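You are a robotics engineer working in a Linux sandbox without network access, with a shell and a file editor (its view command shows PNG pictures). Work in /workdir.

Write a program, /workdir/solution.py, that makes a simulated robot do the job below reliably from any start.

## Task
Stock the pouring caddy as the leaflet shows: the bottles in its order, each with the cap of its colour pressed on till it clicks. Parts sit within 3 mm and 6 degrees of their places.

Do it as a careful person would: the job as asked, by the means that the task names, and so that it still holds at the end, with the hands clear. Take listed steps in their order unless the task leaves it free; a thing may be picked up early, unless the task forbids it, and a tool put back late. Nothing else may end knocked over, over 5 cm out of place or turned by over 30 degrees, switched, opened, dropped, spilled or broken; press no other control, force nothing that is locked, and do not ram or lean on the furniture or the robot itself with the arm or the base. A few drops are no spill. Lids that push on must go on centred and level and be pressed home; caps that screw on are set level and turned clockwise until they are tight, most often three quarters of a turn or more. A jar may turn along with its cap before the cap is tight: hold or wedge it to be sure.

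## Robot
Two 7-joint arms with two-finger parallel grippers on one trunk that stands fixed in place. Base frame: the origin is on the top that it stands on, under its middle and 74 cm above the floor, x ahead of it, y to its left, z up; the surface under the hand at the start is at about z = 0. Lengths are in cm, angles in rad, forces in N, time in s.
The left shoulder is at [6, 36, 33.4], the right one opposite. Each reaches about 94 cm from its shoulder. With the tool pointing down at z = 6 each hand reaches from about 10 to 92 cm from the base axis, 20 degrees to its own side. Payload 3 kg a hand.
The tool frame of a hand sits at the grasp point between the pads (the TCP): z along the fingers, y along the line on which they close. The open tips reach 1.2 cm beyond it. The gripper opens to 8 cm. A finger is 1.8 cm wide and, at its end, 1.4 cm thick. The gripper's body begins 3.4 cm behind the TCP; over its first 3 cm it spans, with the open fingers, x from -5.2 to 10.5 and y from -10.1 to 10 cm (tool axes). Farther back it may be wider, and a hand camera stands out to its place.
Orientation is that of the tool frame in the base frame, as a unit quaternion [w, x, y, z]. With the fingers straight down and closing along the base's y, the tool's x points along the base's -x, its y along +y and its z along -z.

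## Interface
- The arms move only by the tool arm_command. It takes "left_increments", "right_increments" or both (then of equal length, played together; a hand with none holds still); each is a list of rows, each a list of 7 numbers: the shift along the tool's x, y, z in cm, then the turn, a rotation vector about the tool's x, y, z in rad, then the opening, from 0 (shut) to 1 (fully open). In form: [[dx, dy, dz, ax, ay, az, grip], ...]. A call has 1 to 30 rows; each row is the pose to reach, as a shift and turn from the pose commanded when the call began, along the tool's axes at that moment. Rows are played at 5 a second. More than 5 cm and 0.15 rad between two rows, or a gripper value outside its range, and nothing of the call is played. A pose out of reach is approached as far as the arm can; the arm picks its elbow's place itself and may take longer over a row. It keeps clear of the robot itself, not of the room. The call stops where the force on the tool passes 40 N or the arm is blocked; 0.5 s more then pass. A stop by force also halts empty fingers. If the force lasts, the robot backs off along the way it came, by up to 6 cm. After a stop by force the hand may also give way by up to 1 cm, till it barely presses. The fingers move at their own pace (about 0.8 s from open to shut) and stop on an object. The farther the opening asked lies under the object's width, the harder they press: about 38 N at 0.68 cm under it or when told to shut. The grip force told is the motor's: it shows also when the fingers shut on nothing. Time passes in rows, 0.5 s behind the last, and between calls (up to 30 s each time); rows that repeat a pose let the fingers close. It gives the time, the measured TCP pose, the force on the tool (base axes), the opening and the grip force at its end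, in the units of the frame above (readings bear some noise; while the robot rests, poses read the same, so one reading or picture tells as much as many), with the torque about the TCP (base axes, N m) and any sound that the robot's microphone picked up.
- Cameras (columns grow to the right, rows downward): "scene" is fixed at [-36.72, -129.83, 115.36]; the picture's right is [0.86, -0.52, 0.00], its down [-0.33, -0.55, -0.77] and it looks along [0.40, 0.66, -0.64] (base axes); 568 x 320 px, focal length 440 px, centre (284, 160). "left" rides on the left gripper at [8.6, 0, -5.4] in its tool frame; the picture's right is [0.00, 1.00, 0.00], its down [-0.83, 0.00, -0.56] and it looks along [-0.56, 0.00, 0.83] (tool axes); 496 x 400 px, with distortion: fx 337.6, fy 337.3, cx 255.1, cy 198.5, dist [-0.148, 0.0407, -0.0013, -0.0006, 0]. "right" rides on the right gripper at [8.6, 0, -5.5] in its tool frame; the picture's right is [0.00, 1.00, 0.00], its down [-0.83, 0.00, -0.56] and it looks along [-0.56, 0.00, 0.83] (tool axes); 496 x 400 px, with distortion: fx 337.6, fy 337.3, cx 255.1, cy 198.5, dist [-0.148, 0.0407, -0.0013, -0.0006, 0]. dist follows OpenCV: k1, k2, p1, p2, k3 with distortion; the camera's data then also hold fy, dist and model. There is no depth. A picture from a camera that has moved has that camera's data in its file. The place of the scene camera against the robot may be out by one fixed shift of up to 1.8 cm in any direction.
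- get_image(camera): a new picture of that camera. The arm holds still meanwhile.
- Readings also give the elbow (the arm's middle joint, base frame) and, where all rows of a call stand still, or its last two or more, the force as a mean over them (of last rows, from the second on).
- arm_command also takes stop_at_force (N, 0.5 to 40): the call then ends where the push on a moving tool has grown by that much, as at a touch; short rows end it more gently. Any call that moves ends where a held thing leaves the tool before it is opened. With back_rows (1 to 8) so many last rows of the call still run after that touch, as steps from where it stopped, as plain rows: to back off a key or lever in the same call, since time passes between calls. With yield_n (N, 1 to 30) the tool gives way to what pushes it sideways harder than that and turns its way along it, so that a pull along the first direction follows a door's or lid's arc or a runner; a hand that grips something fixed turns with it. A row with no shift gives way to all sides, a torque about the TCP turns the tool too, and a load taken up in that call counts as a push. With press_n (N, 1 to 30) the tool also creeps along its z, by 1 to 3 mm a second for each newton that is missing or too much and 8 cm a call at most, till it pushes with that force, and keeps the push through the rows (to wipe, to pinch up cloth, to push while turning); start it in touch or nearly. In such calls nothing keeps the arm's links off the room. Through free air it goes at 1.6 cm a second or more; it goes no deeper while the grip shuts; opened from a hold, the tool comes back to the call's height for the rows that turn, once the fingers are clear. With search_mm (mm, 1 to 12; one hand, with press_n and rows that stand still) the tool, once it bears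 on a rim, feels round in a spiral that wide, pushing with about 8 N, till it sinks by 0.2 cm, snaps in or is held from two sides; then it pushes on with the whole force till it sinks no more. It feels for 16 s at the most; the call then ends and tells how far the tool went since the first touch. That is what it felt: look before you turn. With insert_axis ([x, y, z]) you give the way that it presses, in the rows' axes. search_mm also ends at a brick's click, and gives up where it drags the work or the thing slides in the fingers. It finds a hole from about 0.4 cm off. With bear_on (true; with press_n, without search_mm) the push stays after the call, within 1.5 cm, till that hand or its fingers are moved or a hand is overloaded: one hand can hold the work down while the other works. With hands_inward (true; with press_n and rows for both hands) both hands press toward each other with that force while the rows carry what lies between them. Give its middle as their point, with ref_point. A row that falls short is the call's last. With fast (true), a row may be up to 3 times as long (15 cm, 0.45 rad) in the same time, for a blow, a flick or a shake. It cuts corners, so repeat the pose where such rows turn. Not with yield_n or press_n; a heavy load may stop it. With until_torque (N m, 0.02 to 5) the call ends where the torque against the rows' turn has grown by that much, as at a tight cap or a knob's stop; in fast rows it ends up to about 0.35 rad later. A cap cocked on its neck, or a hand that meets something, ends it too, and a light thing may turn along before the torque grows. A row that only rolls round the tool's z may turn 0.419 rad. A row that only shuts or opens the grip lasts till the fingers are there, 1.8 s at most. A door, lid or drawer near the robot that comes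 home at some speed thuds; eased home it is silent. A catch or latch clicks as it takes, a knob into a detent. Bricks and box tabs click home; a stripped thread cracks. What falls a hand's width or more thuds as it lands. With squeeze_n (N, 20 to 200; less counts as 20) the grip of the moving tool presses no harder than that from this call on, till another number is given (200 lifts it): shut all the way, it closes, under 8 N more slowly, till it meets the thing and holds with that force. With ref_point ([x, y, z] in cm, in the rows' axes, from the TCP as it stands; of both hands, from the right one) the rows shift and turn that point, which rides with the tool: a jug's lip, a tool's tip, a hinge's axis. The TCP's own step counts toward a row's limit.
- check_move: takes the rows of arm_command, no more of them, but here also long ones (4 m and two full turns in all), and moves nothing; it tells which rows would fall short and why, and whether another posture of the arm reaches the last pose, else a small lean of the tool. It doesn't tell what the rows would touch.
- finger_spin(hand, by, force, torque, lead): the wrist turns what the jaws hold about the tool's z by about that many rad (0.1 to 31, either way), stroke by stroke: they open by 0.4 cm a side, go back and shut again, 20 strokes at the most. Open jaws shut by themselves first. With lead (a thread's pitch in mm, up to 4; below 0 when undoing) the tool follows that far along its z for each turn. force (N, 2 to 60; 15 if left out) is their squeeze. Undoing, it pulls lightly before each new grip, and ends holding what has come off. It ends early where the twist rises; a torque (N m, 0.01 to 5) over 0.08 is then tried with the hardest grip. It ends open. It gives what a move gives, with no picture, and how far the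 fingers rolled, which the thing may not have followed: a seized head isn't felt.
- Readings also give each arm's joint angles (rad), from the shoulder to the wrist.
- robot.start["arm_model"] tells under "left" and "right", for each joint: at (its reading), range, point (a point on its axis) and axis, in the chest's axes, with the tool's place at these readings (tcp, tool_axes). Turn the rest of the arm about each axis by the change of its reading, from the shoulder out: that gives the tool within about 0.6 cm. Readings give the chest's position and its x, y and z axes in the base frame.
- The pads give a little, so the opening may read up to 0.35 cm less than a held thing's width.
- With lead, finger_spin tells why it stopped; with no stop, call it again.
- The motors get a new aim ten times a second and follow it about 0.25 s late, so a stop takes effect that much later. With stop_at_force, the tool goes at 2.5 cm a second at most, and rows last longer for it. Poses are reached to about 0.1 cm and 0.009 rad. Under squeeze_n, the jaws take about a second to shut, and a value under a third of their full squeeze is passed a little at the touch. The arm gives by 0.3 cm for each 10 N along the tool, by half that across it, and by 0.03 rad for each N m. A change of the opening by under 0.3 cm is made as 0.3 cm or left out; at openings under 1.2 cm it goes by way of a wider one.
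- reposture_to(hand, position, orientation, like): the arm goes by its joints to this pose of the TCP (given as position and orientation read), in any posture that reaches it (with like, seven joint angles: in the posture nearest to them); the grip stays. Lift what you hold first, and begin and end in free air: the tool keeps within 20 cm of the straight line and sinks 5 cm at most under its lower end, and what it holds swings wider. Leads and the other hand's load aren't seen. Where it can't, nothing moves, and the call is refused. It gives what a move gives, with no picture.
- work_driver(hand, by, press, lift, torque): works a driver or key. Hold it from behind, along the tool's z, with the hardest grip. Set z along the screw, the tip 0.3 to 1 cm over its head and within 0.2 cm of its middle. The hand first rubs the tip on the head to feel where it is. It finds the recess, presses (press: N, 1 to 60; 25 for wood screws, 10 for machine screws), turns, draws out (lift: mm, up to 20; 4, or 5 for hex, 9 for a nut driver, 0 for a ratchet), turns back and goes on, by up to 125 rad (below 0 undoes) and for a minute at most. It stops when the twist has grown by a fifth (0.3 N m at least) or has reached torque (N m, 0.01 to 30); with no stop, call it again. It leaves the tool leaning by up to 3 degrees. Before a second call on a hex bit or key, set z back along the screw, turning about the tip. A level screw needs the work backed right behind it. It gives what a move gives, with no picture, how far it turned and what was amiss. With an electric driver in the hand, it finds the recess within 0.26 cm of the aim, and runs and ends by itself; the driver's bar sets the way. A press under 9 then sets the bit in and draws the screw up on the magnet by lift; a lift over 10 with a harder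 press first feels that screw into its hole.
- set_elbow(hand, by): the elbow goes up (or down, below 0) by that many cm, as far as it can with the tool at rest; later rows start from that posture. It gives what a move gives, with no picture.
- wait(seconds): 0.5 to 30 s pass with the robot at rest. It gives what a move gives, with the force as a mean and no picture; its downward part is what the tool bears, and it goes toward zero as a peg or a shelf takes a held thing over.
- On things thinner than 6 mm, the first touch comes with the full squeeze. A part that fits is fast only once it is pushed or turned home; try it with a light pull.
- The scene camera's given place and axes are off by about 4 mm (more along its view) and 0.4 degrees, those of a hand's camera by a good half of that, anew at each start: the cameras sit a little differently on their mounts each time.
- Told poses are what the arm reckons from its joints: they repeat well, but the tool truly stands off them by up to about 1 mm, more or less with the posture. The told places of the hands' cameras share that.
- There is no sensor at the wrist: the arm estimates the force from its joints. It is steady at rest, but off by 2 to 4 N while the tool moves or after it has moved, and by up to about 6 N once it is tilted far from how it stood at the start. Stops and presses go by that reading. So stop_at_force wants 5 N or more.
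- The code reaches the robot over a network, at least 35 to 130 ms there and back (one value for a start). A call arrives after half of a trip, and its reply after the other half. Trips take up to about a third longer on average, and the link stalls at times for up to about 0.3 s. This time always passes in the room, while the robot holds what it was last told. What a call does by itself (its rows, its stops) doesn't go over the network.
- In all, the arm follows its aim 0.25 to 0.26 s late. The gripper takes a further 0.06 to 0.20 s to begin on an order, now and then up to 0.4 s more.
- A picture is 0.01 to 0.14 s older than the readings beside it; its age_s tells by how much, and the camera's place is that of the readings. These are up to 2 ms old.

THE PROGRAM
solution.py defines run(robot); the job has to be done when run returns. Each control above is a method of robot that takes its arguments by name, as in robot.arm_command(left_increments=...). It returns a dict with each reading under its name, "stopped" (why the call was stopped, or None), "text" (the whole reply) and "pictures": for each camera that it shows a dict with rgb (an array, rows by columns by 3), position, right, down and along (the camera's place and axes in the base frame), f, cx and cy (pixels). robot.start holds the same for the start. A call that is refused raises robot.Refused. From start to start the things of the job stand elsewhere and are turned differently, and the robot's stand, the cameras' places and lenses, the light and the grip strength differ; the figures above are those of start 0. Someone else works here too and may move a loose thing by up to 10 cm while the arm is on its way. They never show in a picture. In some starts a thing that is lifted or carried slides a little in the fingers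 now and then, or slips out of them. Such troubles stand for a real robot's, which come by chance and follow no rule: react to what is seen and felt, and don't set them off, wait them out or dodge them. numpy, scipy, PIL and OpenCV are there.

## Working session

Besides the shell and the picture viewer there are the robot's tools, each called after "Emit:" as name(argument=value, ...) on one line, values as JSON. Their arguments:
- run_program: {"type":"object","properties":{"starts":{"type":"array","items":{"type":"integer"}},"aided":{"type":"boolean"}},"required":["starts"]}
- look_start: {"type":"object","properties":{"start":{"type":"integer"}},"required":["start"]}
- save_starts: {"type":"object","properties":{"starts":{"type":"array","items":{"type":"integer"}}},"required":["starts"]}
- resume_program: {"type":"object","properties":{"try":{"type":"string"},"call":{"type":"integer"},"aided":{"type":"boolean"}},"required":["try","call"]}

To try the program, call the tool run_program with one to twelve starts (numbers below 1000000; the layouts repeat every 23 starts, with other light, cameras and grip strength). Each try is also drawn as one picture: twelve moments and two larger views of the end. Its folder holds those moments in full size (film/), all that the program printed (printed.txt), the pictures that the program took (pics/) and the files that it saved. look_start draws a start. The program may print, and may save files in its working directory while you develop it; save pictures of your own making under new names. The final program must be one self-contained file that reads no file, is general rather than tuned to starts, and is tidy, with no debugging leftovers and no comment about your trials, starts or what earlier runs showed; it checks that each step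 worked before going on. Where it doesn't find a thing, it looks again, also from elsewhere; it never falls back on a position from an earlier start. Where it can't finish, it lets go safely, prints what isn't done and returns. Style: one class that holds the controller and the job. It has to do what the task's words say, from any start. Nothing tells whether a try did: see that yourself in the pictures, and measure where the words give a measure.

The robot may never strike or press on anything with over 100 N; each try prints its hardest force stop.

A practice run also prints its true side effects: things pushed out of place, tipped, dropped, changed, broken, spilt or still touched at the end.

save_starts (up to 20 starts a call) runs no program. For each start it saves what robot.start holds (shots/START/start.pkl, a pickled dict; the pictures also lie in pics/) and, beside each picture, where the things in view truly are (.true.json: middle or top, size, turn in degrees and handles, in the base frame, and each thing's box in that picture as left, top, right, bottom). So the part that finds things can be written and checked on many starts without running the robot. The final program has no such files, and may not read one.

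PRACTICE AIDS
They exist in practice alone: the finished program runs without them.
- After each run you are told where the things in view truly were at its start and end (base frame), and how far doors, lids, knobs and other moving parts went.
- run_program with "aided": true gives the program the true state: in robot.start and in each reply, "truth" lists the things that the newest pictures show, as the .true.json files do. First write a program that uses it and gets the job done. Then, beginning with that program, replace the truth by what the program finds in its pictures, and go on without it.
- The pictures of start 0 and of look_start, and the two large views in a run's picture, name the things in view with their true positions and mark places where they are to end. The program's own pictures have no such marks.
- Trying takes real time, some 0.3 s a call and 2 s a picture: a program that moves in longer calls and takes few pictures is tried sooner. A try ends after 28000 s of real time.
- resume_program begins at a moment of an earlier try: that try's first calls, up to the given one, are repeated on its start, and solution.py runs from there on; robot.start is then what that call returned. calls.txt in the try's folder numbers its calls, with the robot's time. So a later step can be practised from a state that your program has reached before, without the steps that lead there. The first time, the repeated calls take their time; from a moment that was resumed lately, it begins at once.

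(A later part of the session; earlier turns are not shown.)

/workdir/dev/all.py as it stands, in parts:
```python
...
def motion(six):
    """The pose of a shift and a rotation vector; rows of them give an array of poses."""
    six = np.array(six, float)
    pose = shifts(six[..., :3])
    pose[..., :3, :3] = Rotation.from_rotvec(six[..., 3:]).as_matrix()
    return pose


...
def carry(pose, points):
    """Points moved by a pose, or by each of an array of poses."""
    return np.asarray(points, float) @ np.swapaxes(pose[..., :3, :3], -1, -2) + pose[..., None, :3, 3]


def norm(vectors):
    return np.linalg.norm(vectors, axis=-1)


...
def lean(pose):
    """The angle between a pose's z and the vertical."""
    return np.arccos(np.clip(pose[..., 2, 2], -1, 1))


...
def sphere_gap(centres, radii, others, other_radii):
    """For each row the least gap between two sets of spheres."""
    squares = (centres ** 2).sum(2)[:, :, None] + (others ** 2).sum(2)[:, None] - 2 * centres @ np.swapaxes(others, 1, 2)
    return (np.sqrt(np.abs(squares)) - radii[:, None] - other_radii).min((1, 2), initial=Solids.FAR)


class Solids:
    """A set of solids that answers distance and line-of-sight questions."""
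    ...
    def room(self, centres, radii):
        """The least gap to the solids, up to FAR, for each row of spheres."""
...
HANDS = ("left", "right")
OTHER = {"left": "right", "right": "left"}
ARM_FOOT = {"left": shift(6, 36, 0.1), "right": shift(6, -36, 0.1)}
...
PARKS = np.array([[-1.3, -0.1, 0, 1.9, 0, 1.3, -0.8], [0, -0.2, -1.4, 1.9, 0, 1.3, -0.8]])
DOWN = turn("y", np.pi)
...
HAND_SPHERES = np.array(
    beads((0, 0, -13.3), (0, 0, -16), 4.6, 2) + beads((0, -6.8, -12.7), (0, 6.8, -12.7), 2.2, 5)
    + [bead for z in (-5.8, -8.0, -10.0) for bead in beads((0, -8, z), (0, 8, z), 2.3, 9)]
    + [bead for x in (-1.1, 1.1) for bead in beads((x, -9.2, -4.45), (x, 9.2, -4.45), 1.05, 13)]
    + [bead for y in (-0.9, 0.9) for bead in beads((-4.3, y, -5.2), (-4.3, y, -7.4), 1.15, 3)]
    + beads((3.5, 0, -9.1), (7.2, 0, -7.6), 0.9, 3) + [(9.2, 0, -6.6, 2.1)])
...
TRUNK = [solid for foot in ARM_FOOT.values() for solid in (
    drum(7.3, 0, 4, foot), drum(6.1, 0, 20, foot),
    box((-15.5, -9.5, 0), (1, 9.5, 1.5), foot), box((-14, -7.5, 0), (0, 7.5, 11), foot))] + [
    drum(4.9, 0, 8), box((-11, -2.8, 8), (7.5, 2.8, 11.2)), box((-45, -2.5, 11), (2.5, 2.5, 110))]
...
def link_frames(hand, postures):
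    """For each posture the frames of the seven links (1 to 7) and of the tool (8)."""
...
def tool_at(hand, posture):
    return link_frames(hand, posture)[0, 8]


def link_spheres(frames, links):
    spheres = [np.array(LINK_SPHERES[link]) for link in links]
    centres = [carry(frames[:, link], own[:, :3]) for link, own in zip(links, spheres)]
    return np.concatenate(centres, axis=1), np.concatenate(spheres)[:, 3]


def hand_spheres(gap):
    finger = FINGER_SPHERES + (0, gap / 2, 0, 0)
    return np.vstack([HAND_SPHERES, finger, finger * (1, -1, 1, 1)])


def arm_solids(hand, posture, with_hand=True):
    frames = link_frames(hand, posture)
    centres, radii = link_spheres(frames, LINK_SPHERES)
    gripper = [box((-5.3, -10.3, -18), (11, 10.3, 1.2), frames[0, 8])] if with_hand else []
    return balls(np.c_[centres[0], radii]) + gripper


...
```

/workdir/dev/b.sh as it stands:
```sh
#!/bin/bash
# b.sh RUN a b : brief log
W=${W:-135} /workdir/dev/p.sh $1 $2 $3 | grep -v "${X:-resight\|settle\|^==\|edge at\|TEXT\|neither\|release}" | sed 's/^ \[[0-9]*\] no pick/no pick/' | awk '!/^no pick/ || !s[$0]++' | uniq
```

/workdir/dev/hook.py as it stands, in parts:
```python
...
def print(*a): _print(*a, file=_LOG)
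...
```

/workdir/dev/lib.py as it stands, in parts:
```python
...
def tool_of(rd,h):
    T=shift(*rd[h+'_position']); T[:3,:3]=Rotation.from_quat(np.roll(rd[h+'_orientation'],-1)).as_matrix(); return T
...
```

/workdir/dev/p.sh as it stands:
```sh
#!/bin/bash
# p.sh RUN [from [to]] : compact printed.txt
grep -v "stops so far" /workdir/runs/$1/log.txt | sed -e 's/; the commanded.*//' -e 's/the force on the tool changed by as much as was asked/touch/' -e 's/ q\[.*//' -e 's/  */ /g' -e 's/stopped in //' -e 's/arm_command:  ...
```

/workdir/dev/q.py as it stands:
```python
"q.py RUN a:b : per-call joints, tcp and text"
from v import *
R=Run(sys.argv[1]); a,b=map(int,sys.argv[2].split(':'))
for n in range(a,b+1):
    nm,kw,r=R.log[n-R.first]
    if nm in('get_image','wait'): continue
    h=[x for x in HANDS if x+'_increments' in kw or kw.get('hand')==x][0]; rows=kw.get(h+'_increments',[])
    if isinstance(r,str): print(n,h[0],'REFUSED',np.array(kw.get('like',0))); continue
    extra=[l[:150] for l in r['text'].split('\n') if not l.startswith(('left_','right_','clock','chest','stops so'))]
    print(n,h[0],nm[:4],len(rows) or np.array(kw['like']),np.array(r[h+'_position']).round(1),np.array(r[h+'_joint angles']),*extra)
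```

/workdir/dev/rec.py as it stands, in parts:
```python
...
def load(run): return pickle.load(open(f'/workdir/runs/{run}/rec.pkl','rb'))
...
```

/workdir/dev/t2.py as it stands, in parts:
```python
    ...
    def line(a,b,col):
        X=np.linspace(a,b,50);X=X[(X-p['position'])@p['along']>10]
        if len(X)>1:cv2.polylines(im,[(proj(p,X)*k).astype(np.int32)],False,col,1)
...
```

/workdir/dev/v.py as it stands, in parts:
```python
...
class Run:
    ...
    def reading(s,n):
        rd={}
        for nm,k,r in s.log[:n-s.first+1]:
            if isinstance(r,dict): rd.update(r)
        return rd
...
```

View /workdir/pics/m.png

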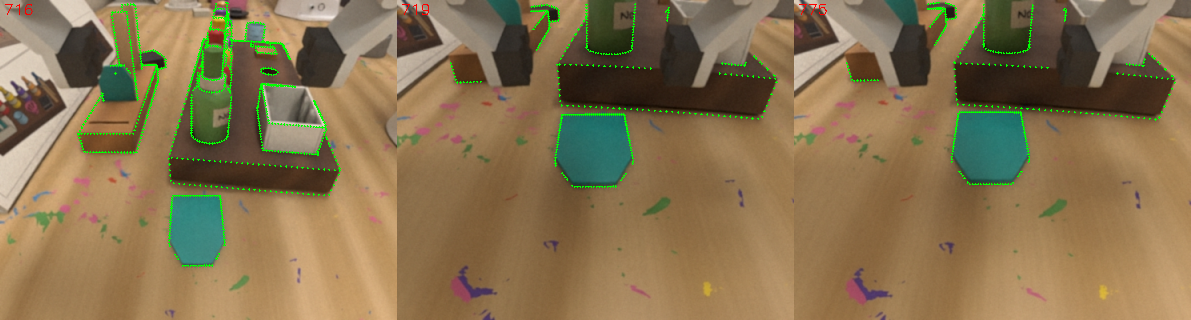

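```bash
cd /workdir/dev && export OMP_NUM_THREADS=1 OPENBLAS_NUM_THREADS=1 && cat > t57.py <<'E'
from v import *
import collections
rows=[]
for d in sorted(glob.glob('/workdir/runs/01[4678]_*')):
    try: R=Run(d.split('/')[-1])
    except Exception: continue
    rd={}
    for i,(nm,kw,r) in enumerate(R.log):
        if not isinstance(r,dict): continue
        if kw.get('stop_at_force')==7:
            h=[x for x in HANDS if x+'_increments' in kw][0]; rr=kw[h+'_increments']
            g=tool_of(rd,h)@motion(np.array(rr[-1][:6])); T=tool_of(r,h)
            if rr[-1][6]>0 and g[2,3]<2.2 and norm(g[:3,3]-T[:3,3])<0.6:
                nxt=[(k,x) for n,k,x in R.log[i+1:i+8] if isinstance(x,dict) and h+'_increments' in k]
                j=next((j for j,(k,x) in enumerate(nxt) if 'squeeze_n' in k),None)
                if j is not None and len(nxt)>j+1: z=nxt[j][1][h+'_position'][2]; gap=nxt[j][1][h+'_finger_gap']; gap2=nxt[j+1][1][h+'_finger_gap']; dF=nxt[j][1][h+'_wrist_force'][2]-rd[h+'_wrist_force'][2]
                else: z=gap=gap2=dF=np.nan
                rows.append((int(round(np.degrees(lean(T@DOWN))/5)*5),g[2,3],T[2,3],bool(r['stopped']),rr[-1][6]*8,z,gap,gap2,dF,d[14:17]+d[23:]))
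        rd.update(r)
for name,sel in (('plates',lambda r:abs(r[4]-5.2)<.05 or abs(r[4]-2.7)<.05),('other',lambda r:not(abs(r[4]-5.2)<.05 or abs(r[4]-2.7)<.05))):
    print(name)
    for L in sorted({r[0] for r in rows if sel(r)}):
        S=[r for r in rows if sel(r) and r[0]==L]; t=[r for r in S if r[3]]; n=[r for r in S if not r[3]]
        print(L,'touched z',np.sort([r[2] for r in t])[::max(1,len(t)//5)],len(t),'free min z',np.sort([r[2] for r in n])[:3],len(n), *([' | '.join(f'{r[9]} z{r[5]:.2f} w{r[6]:.1f}>{r[7]:.1f}' for r in S[::max(1,len(S)//7)] if r[5]==r[5])] if name=='plates' else []))
E
python3 t57.py
```

```text
plates
0 touched z [] 0 free min z [1.27 1.28 1.28] 52 0171 z1.31 w4.2>4.2 | 0171 z1.28 w4.2>4.2 | 0171 z1.34 w4.2>4.2 | 01819 z1.31 w4.2>4.2 | 01819 z1.34 w4.2>4.2 | 01819 z1.39 w4.2>4.2 | 0184 z1.40 w4.2>4.2 | 0184 z1.34 w4.2>4.2
15 touched z [1.39 1.43 1.43 1.44 1.44 1.47 1.49] 13 free min z [1.38 1.39 1.4 ] 12 0171 z1.41 w4.2>2.2 | 0171 z1.38 w4.2>2.2 | 0184 z1.43 w4.2>1.1 | 0184 z1.43 w4.2>0.0 | 0184 z1.44 w4.2>0.0 | 0184 z1.42 w4.2>2.2 | 0184 z1.73 w0.0>1.3
other
0 touched z [] 0 free min z [1.25 1.26 1.26] 129
5 touched z [] 0 free min z [1.33 1.36 1.38] 6
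10 touched z [1.4] 1 free min z [1.34 1.35 1.36] 15
15 touched z [1.4  1.45 1.55] 3 free min z [1.42 1.43 1.43] 8
20 touched z [] 0 free min z [1.47 1.5  1.54] 12
25 touched z [1.54] 1 free min z [1.49 1.5  1.51] 6
30 touched z [1.51 1.54 1.67 2.2  2.21 2.23] 6 free min z [1.5  1.51 1.52] 7
35 touched z [1.53 1.53 1.57 1.57] 4 free min z [1.52 1.52 1.53] 4
40 touched z [1.51 1.52 1.54 1.7 ] 4 free min z [1.44 1.52 1.71] 3
45 touched z [1.51 1.74 1.74 1.76 1.79 1.8 ] 12 free min z [1.44 1.49 1.5 ] 183
50 touched z [] 0 free min z [1.47 1.49 1.7 ] 3
55 touched z [2.   2.01 2.01 2.03] 4 free min z [1.51 1.54 1.86] 8
```

```bash
cd /workdir/dev && export OMP_NUM_THREADS=1 OPENBLAS_NUM_THREADS=1 && cat > t58.py <<'E'
from v import *
rows=[]
for d in sorted(glob.glob('/workdir/runs/01[4678]_*')):
    try: R=Run(d.split('/')[-1])
    except Exception: continue
    rd={}
    for i,(nm,kw,r) in enumerate(R.log):
        if not isinstance(r,dict): continue
        if kw.get('stop_at_force')==7:
            h=[x for x in HANDS if x+'_increments' in kw][0]; rr=kw[h+'_increments']
            g=tool_of(rd,h)@motion(np.array(rr[-1][:6])); T=tool_of(r,h)
            if rr[-1][6]>0 and g[2,3]<3.2 and norm(g[:3,3]-T[:3,3])<0.6:
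                L=np.degrees(lean(T@DOWN))*np.sign(T[2,0]); sp=hand_spheres(3); zz=carry(T,sp[:,:3])[:,2]-sp[:,3]
                rows.append((L,T[2,3],bool(r['stopped']),zz[:len(HAND_SPHERES)].min(),d[14:17]+'_'+d[23:],i,T[:2,3]))
        rd.update(r)
for r in sorted(rows,key=lambda r:r[0]):
    if abs(r[0])>22 and (r[2] and r[1]>1.62 or r[3]<0.9 and not r[2]): print(f'{r[0]:.0f} z{r[1]:.2f}','TOUCH' if r[2] else 'free',f'body {r[3]:.2f}',r[4],r[5],r[6].round())
E
python3 t58.py | awk '!s[$1 $3 $6]++' | head -50
```

```text
-32 z1.67 TOUCH body 0.24 014_9 487 [17. 18.]
-30 z1.54 free body 0.52 017_20 715 [42. -7.]
-28 z1.52 free body 0.88 018_10 329 [15. 25.]
32 z2.21 TOUCH body 2.57 017_5 249 [49. 23.]
39 z1.70 TOUCH body 1.86 014_9 470 [17. 18.]
45 z1.80 TOUCH body 1.23 017_1 541 [ 57. -44.]
46 z1.74 TOUCH body 1.11 017_1 597 [ 57. -44.]
46 z1.44 free body 0.85 018_2 212 [34. 15.]
47 z2.30 TOUCH body 1.44 017_1 308 [ 9. 15.]
47 z1.55 free body 0.82 018_7 543 [10.  4.]
47 z1.49 free body 0.70 014_10 575 [ 61. -10.]
49 z1.49 free body 0.50 014_7 756 [10.  4.]
50 z1.70 free body 0.60 018_19 808 [ 16. -24.]
52 z1.47 free body 0.14 017_18 433 [ 25. -38.]
53 z1.51 free body 0.05 018_0 340 [ 16. -46.]
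53 z1.54 free body 0.05 018_22 289 [ 9. 23.]
55 z2.57 free body 0.88 017_6 1047 [45. -6.]
55 z1.92 free body 0.25 016_1 238 [29. 44.]
55 z2.16 free body 0.47 017_1 350 [30. 45.]
55 z1.86 free body 0.11 017_5 1215 [ 40. -19.]
55 z2.05 free body 0.35 017_20 1082 [ 46. -27.]
55 z2.00 TOUCH body 0.19 017_5 1189 [ 40. -19.]
56 z2.01 TOUCH body 0.15 017_5 1171 [ 40. -19.]
57 z2.20 free body 0.27 017_5 1426 [32. 34.]
```

```bash
cd /workdir/dev && X='settle\|^==\|edge at\|TEXT\|neither\|release' W=150 ./b.sh 018_start19 590 790 | grep -v "resight.*\(bottle\|caddy\| cap\)" | head -64
```

```text
 [591] aim [0.46 0.53] gap 0.22 dgrip [-0.02 -0. -0.01] [0.48 -0.52 0.41] dhost [-0.11 0.12 0. ] white split cup err [-0.01 -0.01 -0.03] tilt 0 brown 
 [594] aim [0.4 0.42] gap 0.22 dgrip [-0.01 0. 0.01] [0.05 0.04 -0.11] dhost [-0.05 0.05 -0. ] white split cup err [-0.04 -0.02 -0.11] tilt 1 brown ca
 [605] seated white split cup True [0.76 0.79 0.16] [-0.06 -0.01 -0.07 -0.35 0.13 0.12] white split cup err [-0. -0.07 0. ] tilt 0
 [605] pick teal divider [43.35 24.58 3.8 ] right lean 12 w0.3 cost 4.1
 [608] resight teal divider 0.03 d [-0. -0.01 0. 1.43 -0. 0.01]
 [611] resight teal divider 0.04 d [-0.01 -0.02 0. 1.86 -0.05 0.12]
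 [612] STOP row 8 (right hand): touch
teal divider: row 8 (right hand): touch
 [614] pick teal divider [43.3 24.65 3.8 ] right lean 12 w0.3 cost 4.2
 [617] resight teal divider 0.40 d [-0.03 -0.04 -0. 2.89 -0.18 0.06]
 [620] resight teal divider 0.42 d [-0.03 -0.08 -0.01 -0.46 -0.11 -0.4 ]
 [623] put seat [26.92 27.13 2.9 ] cost 5.8
 [627] aim [0.68 0.77] gap 0.22 dgrip [-0. 0. -0.] [0.14 -0.09 0.52] dhost [0.08 0.05 -0. ] teal divider err [0.15 -0. -0.07] tilt 0 white split cup e
 [630] aim [0.67 0.68] gap 0.22 dgrip [-0. 0. -0.] [0. -0.06 -0. ] dhost [-0.05 -0.03 -0.05] teal divider err [0.12 0.02 -0.04] tilt 1 white split cup
 [641] seated teal divider True [0.71 0.39 0.17] [-0.03 -0.01 0.01 0.04 -0.52 -0.76] teal divider err [0.06 0.01 -0.1 ] tilt 0
 [641] pick teal divider [43.52 19.46 3.8 ] right lean 18 w0.3 cost 4.1
 [644] resight teal divider 0.06 d [0. 0.01 0. 0.06 0. 0.16]
 [647] resight teal divider 0.06 d [-0. 0.02 0. -0.97 -0.02 -0.4 ]
 [648] STOP row 9 (right hand): touch
teal divider: row 9 (right hand): touch
 [650] pick teal divider [43.55 19.22 3.8 ] right lean 18 w0.3 cost 4.9
 [653] resight teal divider 0.05 d [0. 0.02 -0. -2.14 0. -0.14]
 [656] resight teal divider 0.03 d [0. -0.01 -0. 1.12 0.02 -0.18]
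 [657] STOP row 9 (right hand): touch
teal divider: row 9 (right hand): touch
 [659] pick teal divider [43.54 19.09 3.8 ] right lean 18 w0.3 cost 5.8
 [664] resight teal divider 0.06 d [-0. 0.01 0. -0.66 -0. -0.05]
 [667] resight teal divider 0.06 d [-0. 0.02 0. -1.39 -0.03 -0.42]
 [668] STOP row 9 (right hand): touch
teal divider: row 9 (right hand): touch
 [670] pick teal divider [43.5 19.16 3.8 ] right lean 18 w0.3 cost 5.9
 [673] resight teal divider 0.06 d [0. 0.01 0. -0.71 -0. -0.08]
 [676] resight teal divider 0.05 d [-0. 0.01 0. -0.73 -0.02 -0.33]
 [677] STOP row 9 (right hand): touch
teal divider: row 9 (right hand): touch
 [679] pick teal divider [43.49 19.25 3.8 ] left lean 18 w0.3 cost 6.9
 [689] resight teal divider 0.06 d [-0. 0. 0. -0.44 -0.01 -0.14]
 [692] resight teal divider 0.06 d [-0. 0. 0. -0.34 -0.02 -0.29]
 [693] STOP row 9 (left hand): touch
teal divider: row 9 (left hand): touch
 [695] pick teal divider [43.49 19.25 3.8 ] right lean 18 w0.3 cost 6.0
 [704] resight teal divider 0.04 d [0. -0.01 0. 1.12 0.01 -0.07]
 [707] resight teal divider 0.03 d [0. 0.01 -0. -0.89 0. 0.04]
teal divider: the teal divider is not in the fingers
 [728] resight teal divider 0.01 d [0. -0. 0. 0.38 -0. -0.01]
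 [728] resight teal divider 0.01 d [-0. 0.01 -0. -1.01 -0.04 0. ]
 [728] locate teal divider [0.01 0.3 ] [43.1 28.88 3.59] lean 10 level False base None teal divider err [-0.1 -0.52 -0.21] tilt 0 cpu 7
 [728] pick teal divider [43.1 28.88 3.59] left lean 28 w0.3 cost 4.3
 [731] resight teal divider 0.69 d [-0.01 -0.14 0.03 0.72 -0.45 1.32]
 [734] resight teal divider 0.34 d [0.09 0.21 -0.05 4.23 -1.84 -1.45]
 [737] put seat [26.88 29.71 4.4 ] cost 9.9
 [741] aim [0.77 0.84] gap 0.22 dgrip [-0. -0.02 -0. ] [-0.63 -0.96 0.11] dhost [-0.12 0.04 -0. ] teal divider err [0.11 0.02 -0.34] tilt 3 white spli
 [744] aim [0.82 0.86] gap 0.22 dgrip [-0. -0.01 -0. ] [-0.12 -0.28 0.1 ] dhost [0. 0.24 0.01] teal divider err [0.19 -0.1 -0.34] tilt 3 white split c
 [745] SHORT [0.17 0.26 -1.12 0.02 0.01 0.01] [1.39 -1.21 -1.53 2.83 -0.99 1.46 0.99]
teal divider: the left arm falls short
 [746] SHORT [-0.1 -0.38 1.18 -0.02 -0.01 -0.01] [1.36 -1.25 -1.33 2.83 -0.84 1.55 1.03]
 [746] put seat [26.78 29.99 4.41] cost 10.4
 [753] aim [0.84 0.84] gap 0.22 dgrip [0. -0.01 0. ] [0.3 1.02 -0.26] dhost [0.1 -0.28 -0.01] teal divider err [0.18 -0.02 -0.65] tilt 2 white split c
 [756] aim [0.86 0.85] gap 0.22 dgrip [0. -0. 0.] [-0.19 0.36 0.15] dhost [-0. 0.01 -0. ] teal divider err [0.22 -0.08 -0.63] tilt 1 white split cup e
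 [757] SHORT [0.03 0.2 -1.13 0.01 0.01 0.01] [2.21 0.68 -1.85 2.87 0.8 1.19 -0.41]
teal divider: the left arm falls short
 [758] SHORT [0.02 -0.3 1.12 -0.01 -0. -0.01] [2.38 0.86 -2.07 2.88 0.73 1.4 -0.39]
 [758] put seat [26.87 29.73 4.4 ] cost 12.9
 [768] aim [0.78 0.82] gap 0.22 dgrip [0. -0.01 -0. ] [-0.16 0.32 -0.24] dhost [0.06 -0. 0. ] teal divider err [0.33 -0. -0.83] tilt 5 white split cup
```

```bash
cd /workdir/dev && W=140 ./b.sh 018_start22 540 660 | head -30; echo ...; W=140 ./b.sh 018_start22 900 985 | head -20
```

```text
 [549] seated teal divider True [0.69 0.35 0.15] [-0.03 -0.08 0.01 0.09 -0.46 -0.45] teal divider err [0.09 0.13 -0.1 ] tilt 0
 [549] pick teal divider [45.74 50.89 3.8 ] left lean 18 w0.3 cost 4.7
 [558] put seat [27.7 60.13 4.4 ] cost 7.4
 [563] aim [0.61 0.6 ] gap 0.21 dgrip [-0. 0.01 0. ] [0.28 -0.09 0.88] dhost [-0.05 -0.18 0.01] teal divider err [-0.26 0.03 0.65] tilt 9 wh
 [566] aim [0.5 0.62] gap 0.21 dgrip [-0. -0. 0.] [0.01 -0.24 -0.15] dhost [0.01 0.03 0. ] teal divider err [-0.29 -0.01 0.68] tilt 8 white 
 [573] STOP row 2 (left hand): touch
 [579] STOP row 2 (left hand): touch
 [583] STOP row 2 (left hand): touch
 [589] STOP row 2 (left hand): touch
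 [592] STOP row 2 (left hand): touch
teal divider: the teal divider does not go in
 [593] put seat [27.66 59.98 4.42] cost 7.0
 [596] aim [0.44 0.64] gap 0.21 dgrip [-0.08 0.01 0.26] [0.22 -0.03 -0.02] dhost [-0.03 0.08 -0.01] teal divider err [-0.36 0.03 0.42] tilt 
 [599] aim [0.53 0.61] gap 0.21 dgrip [-0. -0. 0.] [-0.06 -0.11 -0.19] dhost [0.05 -0.02 0.01] teal divider err [-0.36 -0.06 0.44] tilt 10 w
 [602] STOP row 2 (left hand): touch
 [604] STOP row 3 (left hand): touch
 [607] STOP row 3 (left hand): touch
 [610] STOP row 4 (left hand): touch
 [612] STOP row 4 (left hand): touch
teal divider: the teal divider does not go in
 [613] put seat [27.68 60.04 3.92] cost 7.1
 [616] aim [0.53 0.58] gap 0.21 dgrip [-0. -0. 0.] [-0.18 -0.14 0.01] dhost [-0.04 -0. -0. ] teal divider err [-0.34 -0.03 0.45] tilt 10 whi
 [619] aim [0.53 0.59] gap 0.21 dgrip [-0. -0. 0.] [-0.06 -0.14 0.06] dhost [0.04 0.03 -0.01] teal divider err [-0.29 0.01 0.34] tilt 10 whi
 [621] STOP row 2 (left hand): touch
 [623] STOP row 3 (left hand): touch
teal divider: the teal divider does not go in
 [624] put seat [27.67 60.06 3.91] cost 7.4
 [627] aim [0.5 0.58] gap 0.21 dgrip [-0. 0. 0.] [0.06 -0.19 -0.07] dhost [-0.13 -0.11 -0. ] teal divider err [-0.3 -0.02 0.46] tilt 11 whit
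 [630] aim [0.54 0.56] gap 0.21 dgrip [-0. 0. 0.] [0.01 -0.23 0.03] dhost [0. 0.02 0.01] teal divider err [-0.39 -0. 0.51] tilt 11 white spl
 [635] STOP row 4 (left hand): touch
...
 [905] STOP row 4 (left hand): touch
 [910] seated sky measuring cup True [0.79 0.79 0.29] [0.15 0.06 0.03 0.09 -0.09 0. ] sky measuring cup err [-0.04 0.12 0. ] tilt 0
 [910] pick birch stirrer [46.99 46.01 6.25] left lean 20 w1.8 cost 5.0
 [921] put seat [29.17 31.6 1.1 ] cost 6.2
 [926] aim [0.64 0.67] gap 1.73 dgrip [-0.01 0. -0.03] [0.05 -0.28 0.03] dhost [0.09 -0.23 0. ] birch stirrer err [0. -0. -0.03] tilt 0 brow
 [929] aim [0.68 0.7 ] gap 1.73 dgrip [-0. -0. -0.01] [-0.07 0.11 0.1 ] dhost [-0.03 0.05 0. ] birch stirrer err [0.05 0.02 -0.02] tilt 0 br
 [934] STOP row 4 (left hand): touch
 [940] STOP row 4 (left hand): touch
 [943] STOP row 4 (left hand): touch
 [949] STOP row 4 (left hand): touch
 [955] STOP row 4 (left hand): touch
birch stirrer: the birch stirrer does not go in
 [956] put seat [29.33 31.41 1.1 ] cost 5.6
 [959] aim [0.67 0.67] gap 1.75 dgrip [-0. -0. -0.01] [0.01 0.07 0.06] dhost [0.03 -0.02 0. ] birch stirrer err [0.06 0.01 -0. ] tilt 0 brow
 [962] aim [0.7 0.69] gap 1.75 dgrip [0. -0. 0.] [-0.04 0.02 0.06] dhost [-0.01 0.04 0. ] birch stirrer err [0.03 -0.03 0.01] tilt 0 brown c
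 [966] STOP row 4 (left hand): touch
 [975] STOP row 4 (left hand): touch
 [980] seated birch stirrer True [0.61 0.59 0.46] [-0.04 -0.04 0. -0.98 -0.39 0.03] birch stirrer err [-0.2 -0.13 -0.05] tilt 0
no pick for birch stirrer [48.24 41.23 6.25]
```

```bash
cd /workdir/dev && W=150 ./b.sh 018_start14 295 330 | uniq | head -12; echo ...; W=150 ./b.sh 018_start14 520 640 | grep -v "aim\|seated" | head -30;  echo ...; W=150 ./b.sh 018_start14 760 850 | grep -v "aim\|seated" | head -30
```

```text
red cap: the red cap is no longer where it was
 [329] locate red cap [0. 0.71] [13.37 -48.93 0.85] lean 90 level True base None red cap err [-0.03 -0.03 0.05] tilt 88 cpu 7
red cap: no place to look from
...
 [524] put seat [36.11 -31. 9.1 ] cost 6.0
 [535] STOP row 9 (left hand): touch
 [535] HEARD snap
 [538] pick white split cup [32.51 -42.55 2.5 ] left lean 0 w0.3 cost 2.4
 [539] REFUSED reposture_to it found no way there; nothing moved
 [542] SHORT [1.2 -0.49 0.74 0.04 -0.08 0.03] [0.76 1.33 1.22 0.83 -1.07 1.49 -1.1 ]
white split cup: the left arm falls short
 [542] pick white split cup [32.51 -42.55 2.5 ] left lean 0 w0.3 cost 3.1
 [543] REFUSED reposture_to it found no way there; nothing moved
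 [544] SHORT [1.22 -0.49 0.75 0.04 -0.08 0.03] [0.76 1.33 1.22 0.83 -1.07 1.49 -1.1 ]
white split cup: the left arm falls short
 [544] pick white split cup [32.51 -42.55 2.5 ] left lean 0 w0.3 cost 4.8
 [545] REFUSED reposture_to it found no way there; nothing moved
 [546] SHORT [0.54 0.22 -0.12 -0. -0. 0.19] [0.74 1.51 1.6 0.81 -1.46 1.63 -0.96]
white split cup: the left arm falls short
 [546] pick white split cup [32.51 -42.55 2.5 ] left lean 20 w0.3 cost 4.1
 [558] put seat [26.97 -6.22 1.1 ] cost 5.0
 [573] STOP row 4 (left hand): touch
 [578] pick teal divider [47.97 1.62 3.8 ] left lean 18 w0.3 cost 3.8
 [587] put seat [26.85 -7.5 2.4 ] cost 4.1
 [606] pick teal divider [47.01 -3.36 3.8 ] left lean 18 w0.3 cost 3.9
 [615] put seat [26.72 -4.94 2.4 ] cost 4.5
 [633] pick black canvas [28.94 -54.37 0.9 ] right lean 20 w5 cost 4.0
black canvas: the left arm cannot get out of the way
 [633] pick black canvas [28.94 -54.37 0.9 ] right lean 20 w5 cost 4.1
...
 [773] pick birch stirrer [45.18 -13.08 6.25] left lean 0 w0.3 cost 0.7
 [782] put seat [26.62 -33.54 1.1 ] cost 9.0
 [784] REFUSED reposture_to it found no way there; nothing moved
 [785] SHORT [0.66 2.18 -4.09 0.01 -0.06 -0.05] [0.62 1.17 1.16 1.15 -1.03 1.32 0.18]
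birch stirrer: the left arm falls short
 [785] put seat [26.62 -33.54 1.1 ] cost 10.5
 [786] REFUSED reposture_to it found no way there; nothing moved
 [799] REFUSED reposture_to it found no way there; nothing moved
 [802] SHORT [1.76 -2.87 -6.94 0.04 0.12 -0.01] [0.67 1.25 1.29 1.02 -1.21 1.4 -3. ]
birch stirrer: the left arm falls short
 [802] put seat [26.62 -33.54 1.1 ] cost 10.1
 [804] REFUSED reposture_to it found no way there; nothing moved
 [805] SHORT [-0.17 -3.87 -6.03 0.11 0.05 -0.03] [0.61 1.34 1.45 1.08 -1.42 1.54 -2.94]
birch stirrer: the left arm falls short
 [805] put seat [26.62 -33.54 1.1 ] cost 11.5
birch stirrer: no free way for the left arm
 [805] put seat [26.62 -33.54 1.1 ] cost 12.6
birch stirrer: no free way for the left arm
 [805] put seat [26.62 -33.54 1.1 ] cost 14.0
birch stirrer: no free way for the left arm
 [805] put seat [26.62 -33.54 1.1 ] cost 20.5
 [807] REFUSED reposture_to it found no way there; nothing moved
 [809] SHORT [0.15 -3.06 -2.76 -0.02 0.05 -0.06] [0.62 1.4 1.43 1.04 -1.33 1.49 -2.94]
birch stirrer: the left arm falls short
 [809] put seat [26.62 -33.54 1.1 ] cost 18.7
 [811] REFUSED reposture_to it found no way there; nothing moved
 [813] SHORT [-0.17 -2.61 -4.51 0.02 0.06 0.01] [0.6 1.36 1.44 1.1 -1.36 1.5 -2.98]
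birch stirrer: the left arm falls short
 [813] put seat [26.62 -33.54 1.1 ] cost 23.2
 [815] REFUSED reposture_to it found no way there; nothing moved
```

```bash
cd /workdir/dev && export OMP_NUM_THREADS=1 OPENBLAS_NUM_THREADS=1 && python3 q.py 018_start14 783:785 | cut -c1-330; python3 q.py 018_start14 539:542 | cut -c1-330; python3 - <<'E'
from v import *
R=Run('018_start14')
for n in (542,785,802,805,809):
    rd=R.reading(n); q=np.array(rd['left_joint angles']); p=np.array(rd['right_joint angles'])
    like=[k['like'] for nm,k,r in R.log[:n] if nm=='reposture_to' and isinstance(r,str)][-1]
    for qq in (q,np.array(like)):
        fr=link_frames('left',qq); S=Solids(arm_solids('right',p)); sp=hand_spheres(1)
        print(n,'right',p,'gap links',[round(float(S.room(*link_spheres(fr,[l]))[0]),1) for l in range(3,7)],'hand',S.room(carry(fr[:,8],sp[:,:3]),sp[:,3]),'mast',Solids(TRUNK[-3:]).room(*link_spheres(fr,range(2,7))),fr[0,8,:3,3],qq)
E
```

```text
783 l repo [ 0.69  0.78  0.72  1.29 -0.45  1.06  0.04] [ 34.3 -35.5  27.8] [ 0.68  0.79  0.73  1.28 -0.46  1.06  0.05]
784 l REFUSED [ 0.93  1.    0.59  1.1  -0.53  1.17 -0.01]
785 l arm_ 5 [ 30.  -36.9  19.7] [ 0.62  1.17  1.16  1.15 -1.03  1.32  0.18] left hand out of reach, approached as far as the arm can: row 4 (row 4: the arm would meet the other arm; short by 1.9 cm and 0.035 rad) left joints allow a turn about the tool's z of: [3.84, 0.0]
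539 l REFUSED [ 1.05  1.07  0.44  0.83 -0.39  1.31 -1.21]
540 l arm_ 3 [ 35.  -33.2  16.1] [ 0.71  1.07  0.62  1.03 -0.03  1.3  -1.65] left joints allow a turn about the tool's z of: [2.094, -4.014]
541 l arm_ 3 [ 32.9 -36.2  16.4] [ 0.9   1.06  0.5   0.95 -0.18  1.28 -1.44] left joints allow a turn about the tool's z of: [2.269, -3.665]
542 l arm_ 3 [ 31.3 -38.3  17.9] [ 0.76  1.33  1.22  0.83 -1.07  1.49 -1.1 ] left hand out of reach, approached as far as the arm can: row 3 (row 3: the arm would meet the other arm; short by 1.5 cm and 0.087 rad) left joints allow a turn about the tool's z of: [2.443, -0.349]
542 right [-1.18 -0.1  -0.12  1.9  -0.01  1.29 -0.79] gap links [5.0, 5.0, 5.0, 5.0] hand [5.] mast [5.] [ 31.37 -38.29  17.94] [ 0.76  1.33  1.22  0.83 -1.07  1.49 -1.1 ]
542 right [-1.18 -0.1  -0.12  1.9  -0.01  1.29 -0.79] gap links [5.0, 5.0, 5.0, 4.3] hand [5.] mast [5.] [ 30.55 -39.35  18.67] [ 1.05  1.07  0.44  0.83 -0.39  1.31 -1.21]
785 right [-1.27 -0.1  -0.02  1.9  -0.    1.3  -0.8 ] gap links [5.0, 5.0, 5.0, 5.0] hand [2.66] mast [5.] [ 30.02 -36.86  19.64] [ 0.62  1.17  1.16  1.15 -1.03  1.32  0.18]
785 right [-1.27 -0.1  -0.02  1.9  -0.    1.3  -0.8 ] gap links [5.0, 5.0, 5.0, 3.1] hand [3.08] mast [5.] [ 27.84 -37.68  15.58] [ 0.93  1.    0.59  1.1  -0.53  1.17 -0.01]
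802 right [-1.27 -0.1  -0.02  1.9  -0.    1.3  -0.8 ] gap links [5.0, 5.0, 5.0, 5.0] hand [2.48] mast [5.] [ 30.71 -39.19  22.47] [ 0.67  1.25  1.29  1.02 -1.21  1.4  -3.  ]
802 right [-1.27 -0.1  -0.02  1.9  -0.    1.3  -0.8 ] gap links [5.0, 5.0, 5.0, 3.3] hand [3.05] mast [5.] [ 27.84 -37.6   15.58] [ 0.86  1.05  0.73  1.1  -0.67  1.21 -3.1 ]
805 right [-1.27 -0.1  -0.03  1.9  -0.    1.3  -0.8 ] gap links [5.0, 5.0, 5.0, 5.0] hand [2.81] mast [5.] [ 31.71 -37.2   21.62] [ 0.61  1.34  1.45  1.08 -1.42  1.54 -2.94]
805 right [-1.27 -0.1  -0.03  1.9  -0.    1.3  -0.8 ] gap links [5.0, 5.0, 5.0, 3.7] hand [3.05] mast [5.] [ 27.84 -37.6   15.58] [ 0.71  1.25  1.13  1.07 -1.07  1.37 -2.99]
809 right [-1.27 -0.1  -0.03  1.9  -0.    1.3  -0.8 ] gap links [5.0, 5.0, 5.0, 5.0] hand [4.38] mast [5.] [ 30.92 -37.53  18.28] [ 0.62  1.4   1.43  1.04 -1.33  1.49 -2.94]
809 right [-1.27 -0.1  -0.03  1.9  -0.    1.3  -0.8 ] gap links [5.0, 5.0, 5.0, 3.7] hand [3.06] mast [5.] [ 27.84 -37.6   15.58] [ 0.71  1.25  1.13  1.07 -1.07  1.37 -2.99]
```

```bash
cd /workdir/dev && export OMP_NUM_THREADS=1 OPENBLAS_NUM_THREADS=1 && cat > t59.py <<'E'
from v import *
import re
Solids.FAR=12
ev=[]; ok=[]
for d in sorted(glob.glob('/workdir/runs/01[4678]_*')):
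    try: R=Run(d.split('/')[-1])
    except Exception: continue
    rd={}
    for i,(nm,kw,r) in enumerate(R.log):
        if isinstance(r,str) and nm=='reposture_to':
            h=kw['hand']; ev.append(('refused',d[14:17]+'_'+d[23:],i,h,np.array(kw['like']),np.array(rd[OTHER[h]+'_joint angles']),rd[h+'_finger_gap'],np.array(rd[h+'_joint angles'])))
        if not isinstance(r,dict): continue
        rd.update(r)
        if nm in('arm_command','reposture_to'):
            h=[x for x in HANDS if x+'_increments' in kw or kw.get('hand')==x][0]
            k='meet' if 'meet the other arm' in r['text'] else 'ok'
            ev.append((k,d[14:17]+'_'+d[23:],i,h,np.array(rd[h+'_joint angles']),np.array(rd[OTHER[h]+'_joint angles']),rd[h+'_finger_gap'],None))
pickle.dump(ev,open('armev.pkl','wb'))
def gaps(h,q,p,gap):
    fr=link_frames(h,q); fo=link_frames(OTHER[h],p); sp=hand_spheres(gap); out={}
    mine={l:link_spheres(fr,[l]) for l in range(3,7)}; mine['h']=(carry(fr[:,8],sp[:,:3]),sp[:,3])
    for a,m in mine.items():
        for l in range(1,7): out[a,l]=sphere_gap(*m,*link_spheres(fo,[l]))[0]
    k=min(out,key=out.get); return out[k],k
res={'ok':[],'meet':[],'refused':[]}
for e in ev:
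    if abs(tool_at(e[3],e[4])[1,3]-ARM_FOOT[OTHER[e[3]]][1,3])<35 or e[0]=='meet': res[e[0]].append((*gaps(*e[3:7]),e[1],e[2],e[5][:3]))
for k in res:
    print(k,len(res[k])); seen=set()
    for r in sorted(res[k],key=lambda r:r[0]):
        key=(r[2],r[1],round(r[0]/1.5))
        if key not in seen and len(seen)<14 and r[0]<9: seen.add(key); print(f'  {r[0]:.1f}',*r[1:])
E
python3 t59.py
```

```text
ok 8025
  1.4 (5, 1) 016_6 406 [-0.01 -0.19 -1.39]
  1.6 ('h', 2) 014_0 1073 [-1.28 -0.1  -0.02]
  1.8 ('h', 2) 014_7 670 [-1.27 -0.1  -0.02]
  1.8 ('h', 1) 014_5 861 [-1.32 -0.1   0.02]
  1.8 (5, 1) 014_5 409 [-1.28 -0.1  -0.01]
  1.8 (5, 1) 014_11 140 [-0.01 -0.19 -1.4 ]
  1.9 (6, 2) 016_18 181 [-0.01 -0.19 -1.39]
  1.9 ('h', 1) 014_11 132 [-0.01 -0.19 -1.4 ]
  1.9 ('h', 2) 017_15 1092 [-1.29 -0.1  -0.01]
  2.0 (6, 1) 018_11 612 [-1.34 -0.1   0.04]
  2.0 (5, 1) 017_6 1268 [-1.28 -0.1  -0.02]
  2.1 (6, 2) 017_15 1048 [-1.29 -0.1  -0.01]
  2.2 (5, 1) 018_3 742 [-0.   -0.18 -1.4 ]
  2.2 ('h', 1) 014_0 192 [-1.3 -0.1  0. ]
meet 25
  2.3 ('h', 2) 018_14 818 [-1.27 -0.1  -0.03]
  4.3 ('h', 1) 014_11 797 [-0.01 -0.19 -1.4 ]
  4.4 ('h', 2) 018_14 809 [-1.27 -0.1  -0.03]
  4.7 ('h', 1) 014_8 534 [ 0.   -0.19 -1.4 ]
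  5.1 ('h', 2) 017_15 1091 [-1.29 -0.1  -0.01]
  5.4 ('h', 2) 014_11 781 [-0.01 -0.19 -1.4 ]
  5.8 ('h', 2) 018_11 748 [-0.01 -0.19 -1.4 ]
  6.0 ('h', 2) 016_8 39 [-1.29 -0.1  -0.01]
  7.7 ('h', 2) 018_14 546 [-1.18 -0.1  -0.12]
  8.3 (6, 2) 018_14 542 [-1.18 -0.1  -0.12]
  8.5 (6, 2) 017_15 675 [-1.35 -0.1   0.04]
refused 56
  1.8 ('h', 2) 014_7 667 [-1.27 -0.1  -0.02]
  1.8 ('h', 1) 014_5 856 [-1.32 -0.1   0.02]
  2.7 (6, 2) 018_14 811 [-1.27 -0.1  -0.03]
  2.8 ('h', 2) 018_14 751 [-1.27 -0.1  -0.02]
  3.2 (6, 2) 014_0 364 [-1.34 -0.1   0.04]
  4.0 ('h', 2) 014_0 371 [-1.34 -0.1   0.04]
  4.1 (6, 2) 016_8 38 [-1.29 -0.1  -0.01]
  4.3 ('h', 1) 014_11 786 [-0.01 -0.19 -1.4 ]
  4.3 (6, 2) 018_14 539 [-1.18 -0.1  -0.12]
  4.4 ('h', 1) 018_0 1219 [-0.02 -0.2  -1.38]
  4.4 ('h', 1) 014_8 520 [ 0.   -0.19 -1.4 ]
  4.7 ('h', 2) 016_8 40 [-1.29 -0.1  -0.01]
  4.9 ('h', 2) 018_14 545 [-1.18 -0.1  -0.12]
  5.2 (6, 2) 014_11 775 [-0.01 -0.19 -1.4 ]
```

```bash
cd /workdir/dev && export OMP_NUM_THREADS=1 OPENBLAS_NUM_THREADS=1 && cat > t60.py <<'E'
from v import *
Solids.FAR=14
ev=pickle.load(open('armev.pkl','rb'))
import matplotlib; matplotlib.use('Agg')
E
python3 -c "import matplotlib" 2>&1 | tail -1; cat > t60.py <<'E'
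from v import *
Solids.FAR=14
ev=pickle.load(open('armev.pkl','rb')); im=np.full((2,2,440,520,3),255,np.uint8); S=8
col={'ok':(0,160,0),'meet':(255,0,0),'refused':(0,0,255)}
for kind in col:
  for e in ev:
    k,_,_,h,q,p,gap,_=e
    if k!=kind: continue
    park=np.argmin(norm(PARKS-p))
    if np.abs(PARKS[park]-p).max()>0.25: continue
    fr=link_frames(h,q)[0]; w=fr[7,:3,3]-ARM_FOOT[OTHER[h]][:3,3]; w[1]*=1 if h=='left' else -1
    if norm(w[:2])>38: continue
    for v,(a,b) in enumerate(((w[0]+10,w[1]+15),(norm(w[:2]),w[2]-10))):
        cv2.circle(im[park,v],(int(a*S),440-int(b*S)),2 if k=='ok' else 4,col[k],-1 if k=='ok' else 1)
for park in (0,1):
    cv2.circle(im[park,0],(10*S,440-15*S),6*S,(0,0,0),1); cv2.line(im[park,1],(20*S,0),(20*S,440),(0,0,0)); cv2.line(im[park,1],(0,440-23*S),(520,440-23*S),(0,0,0))
cv2.imwrite('/workdir/pics/m.png',cv2.resize(np.vstack([np.hstack(r) for r in im]),None,fx=.85,fy=.85,interpolation=cv2.INTER_AREA)[...,::-1])
E
python3 t60.py
```

```text
ModuleNotFoundError: No module named 'matplotlib'
```

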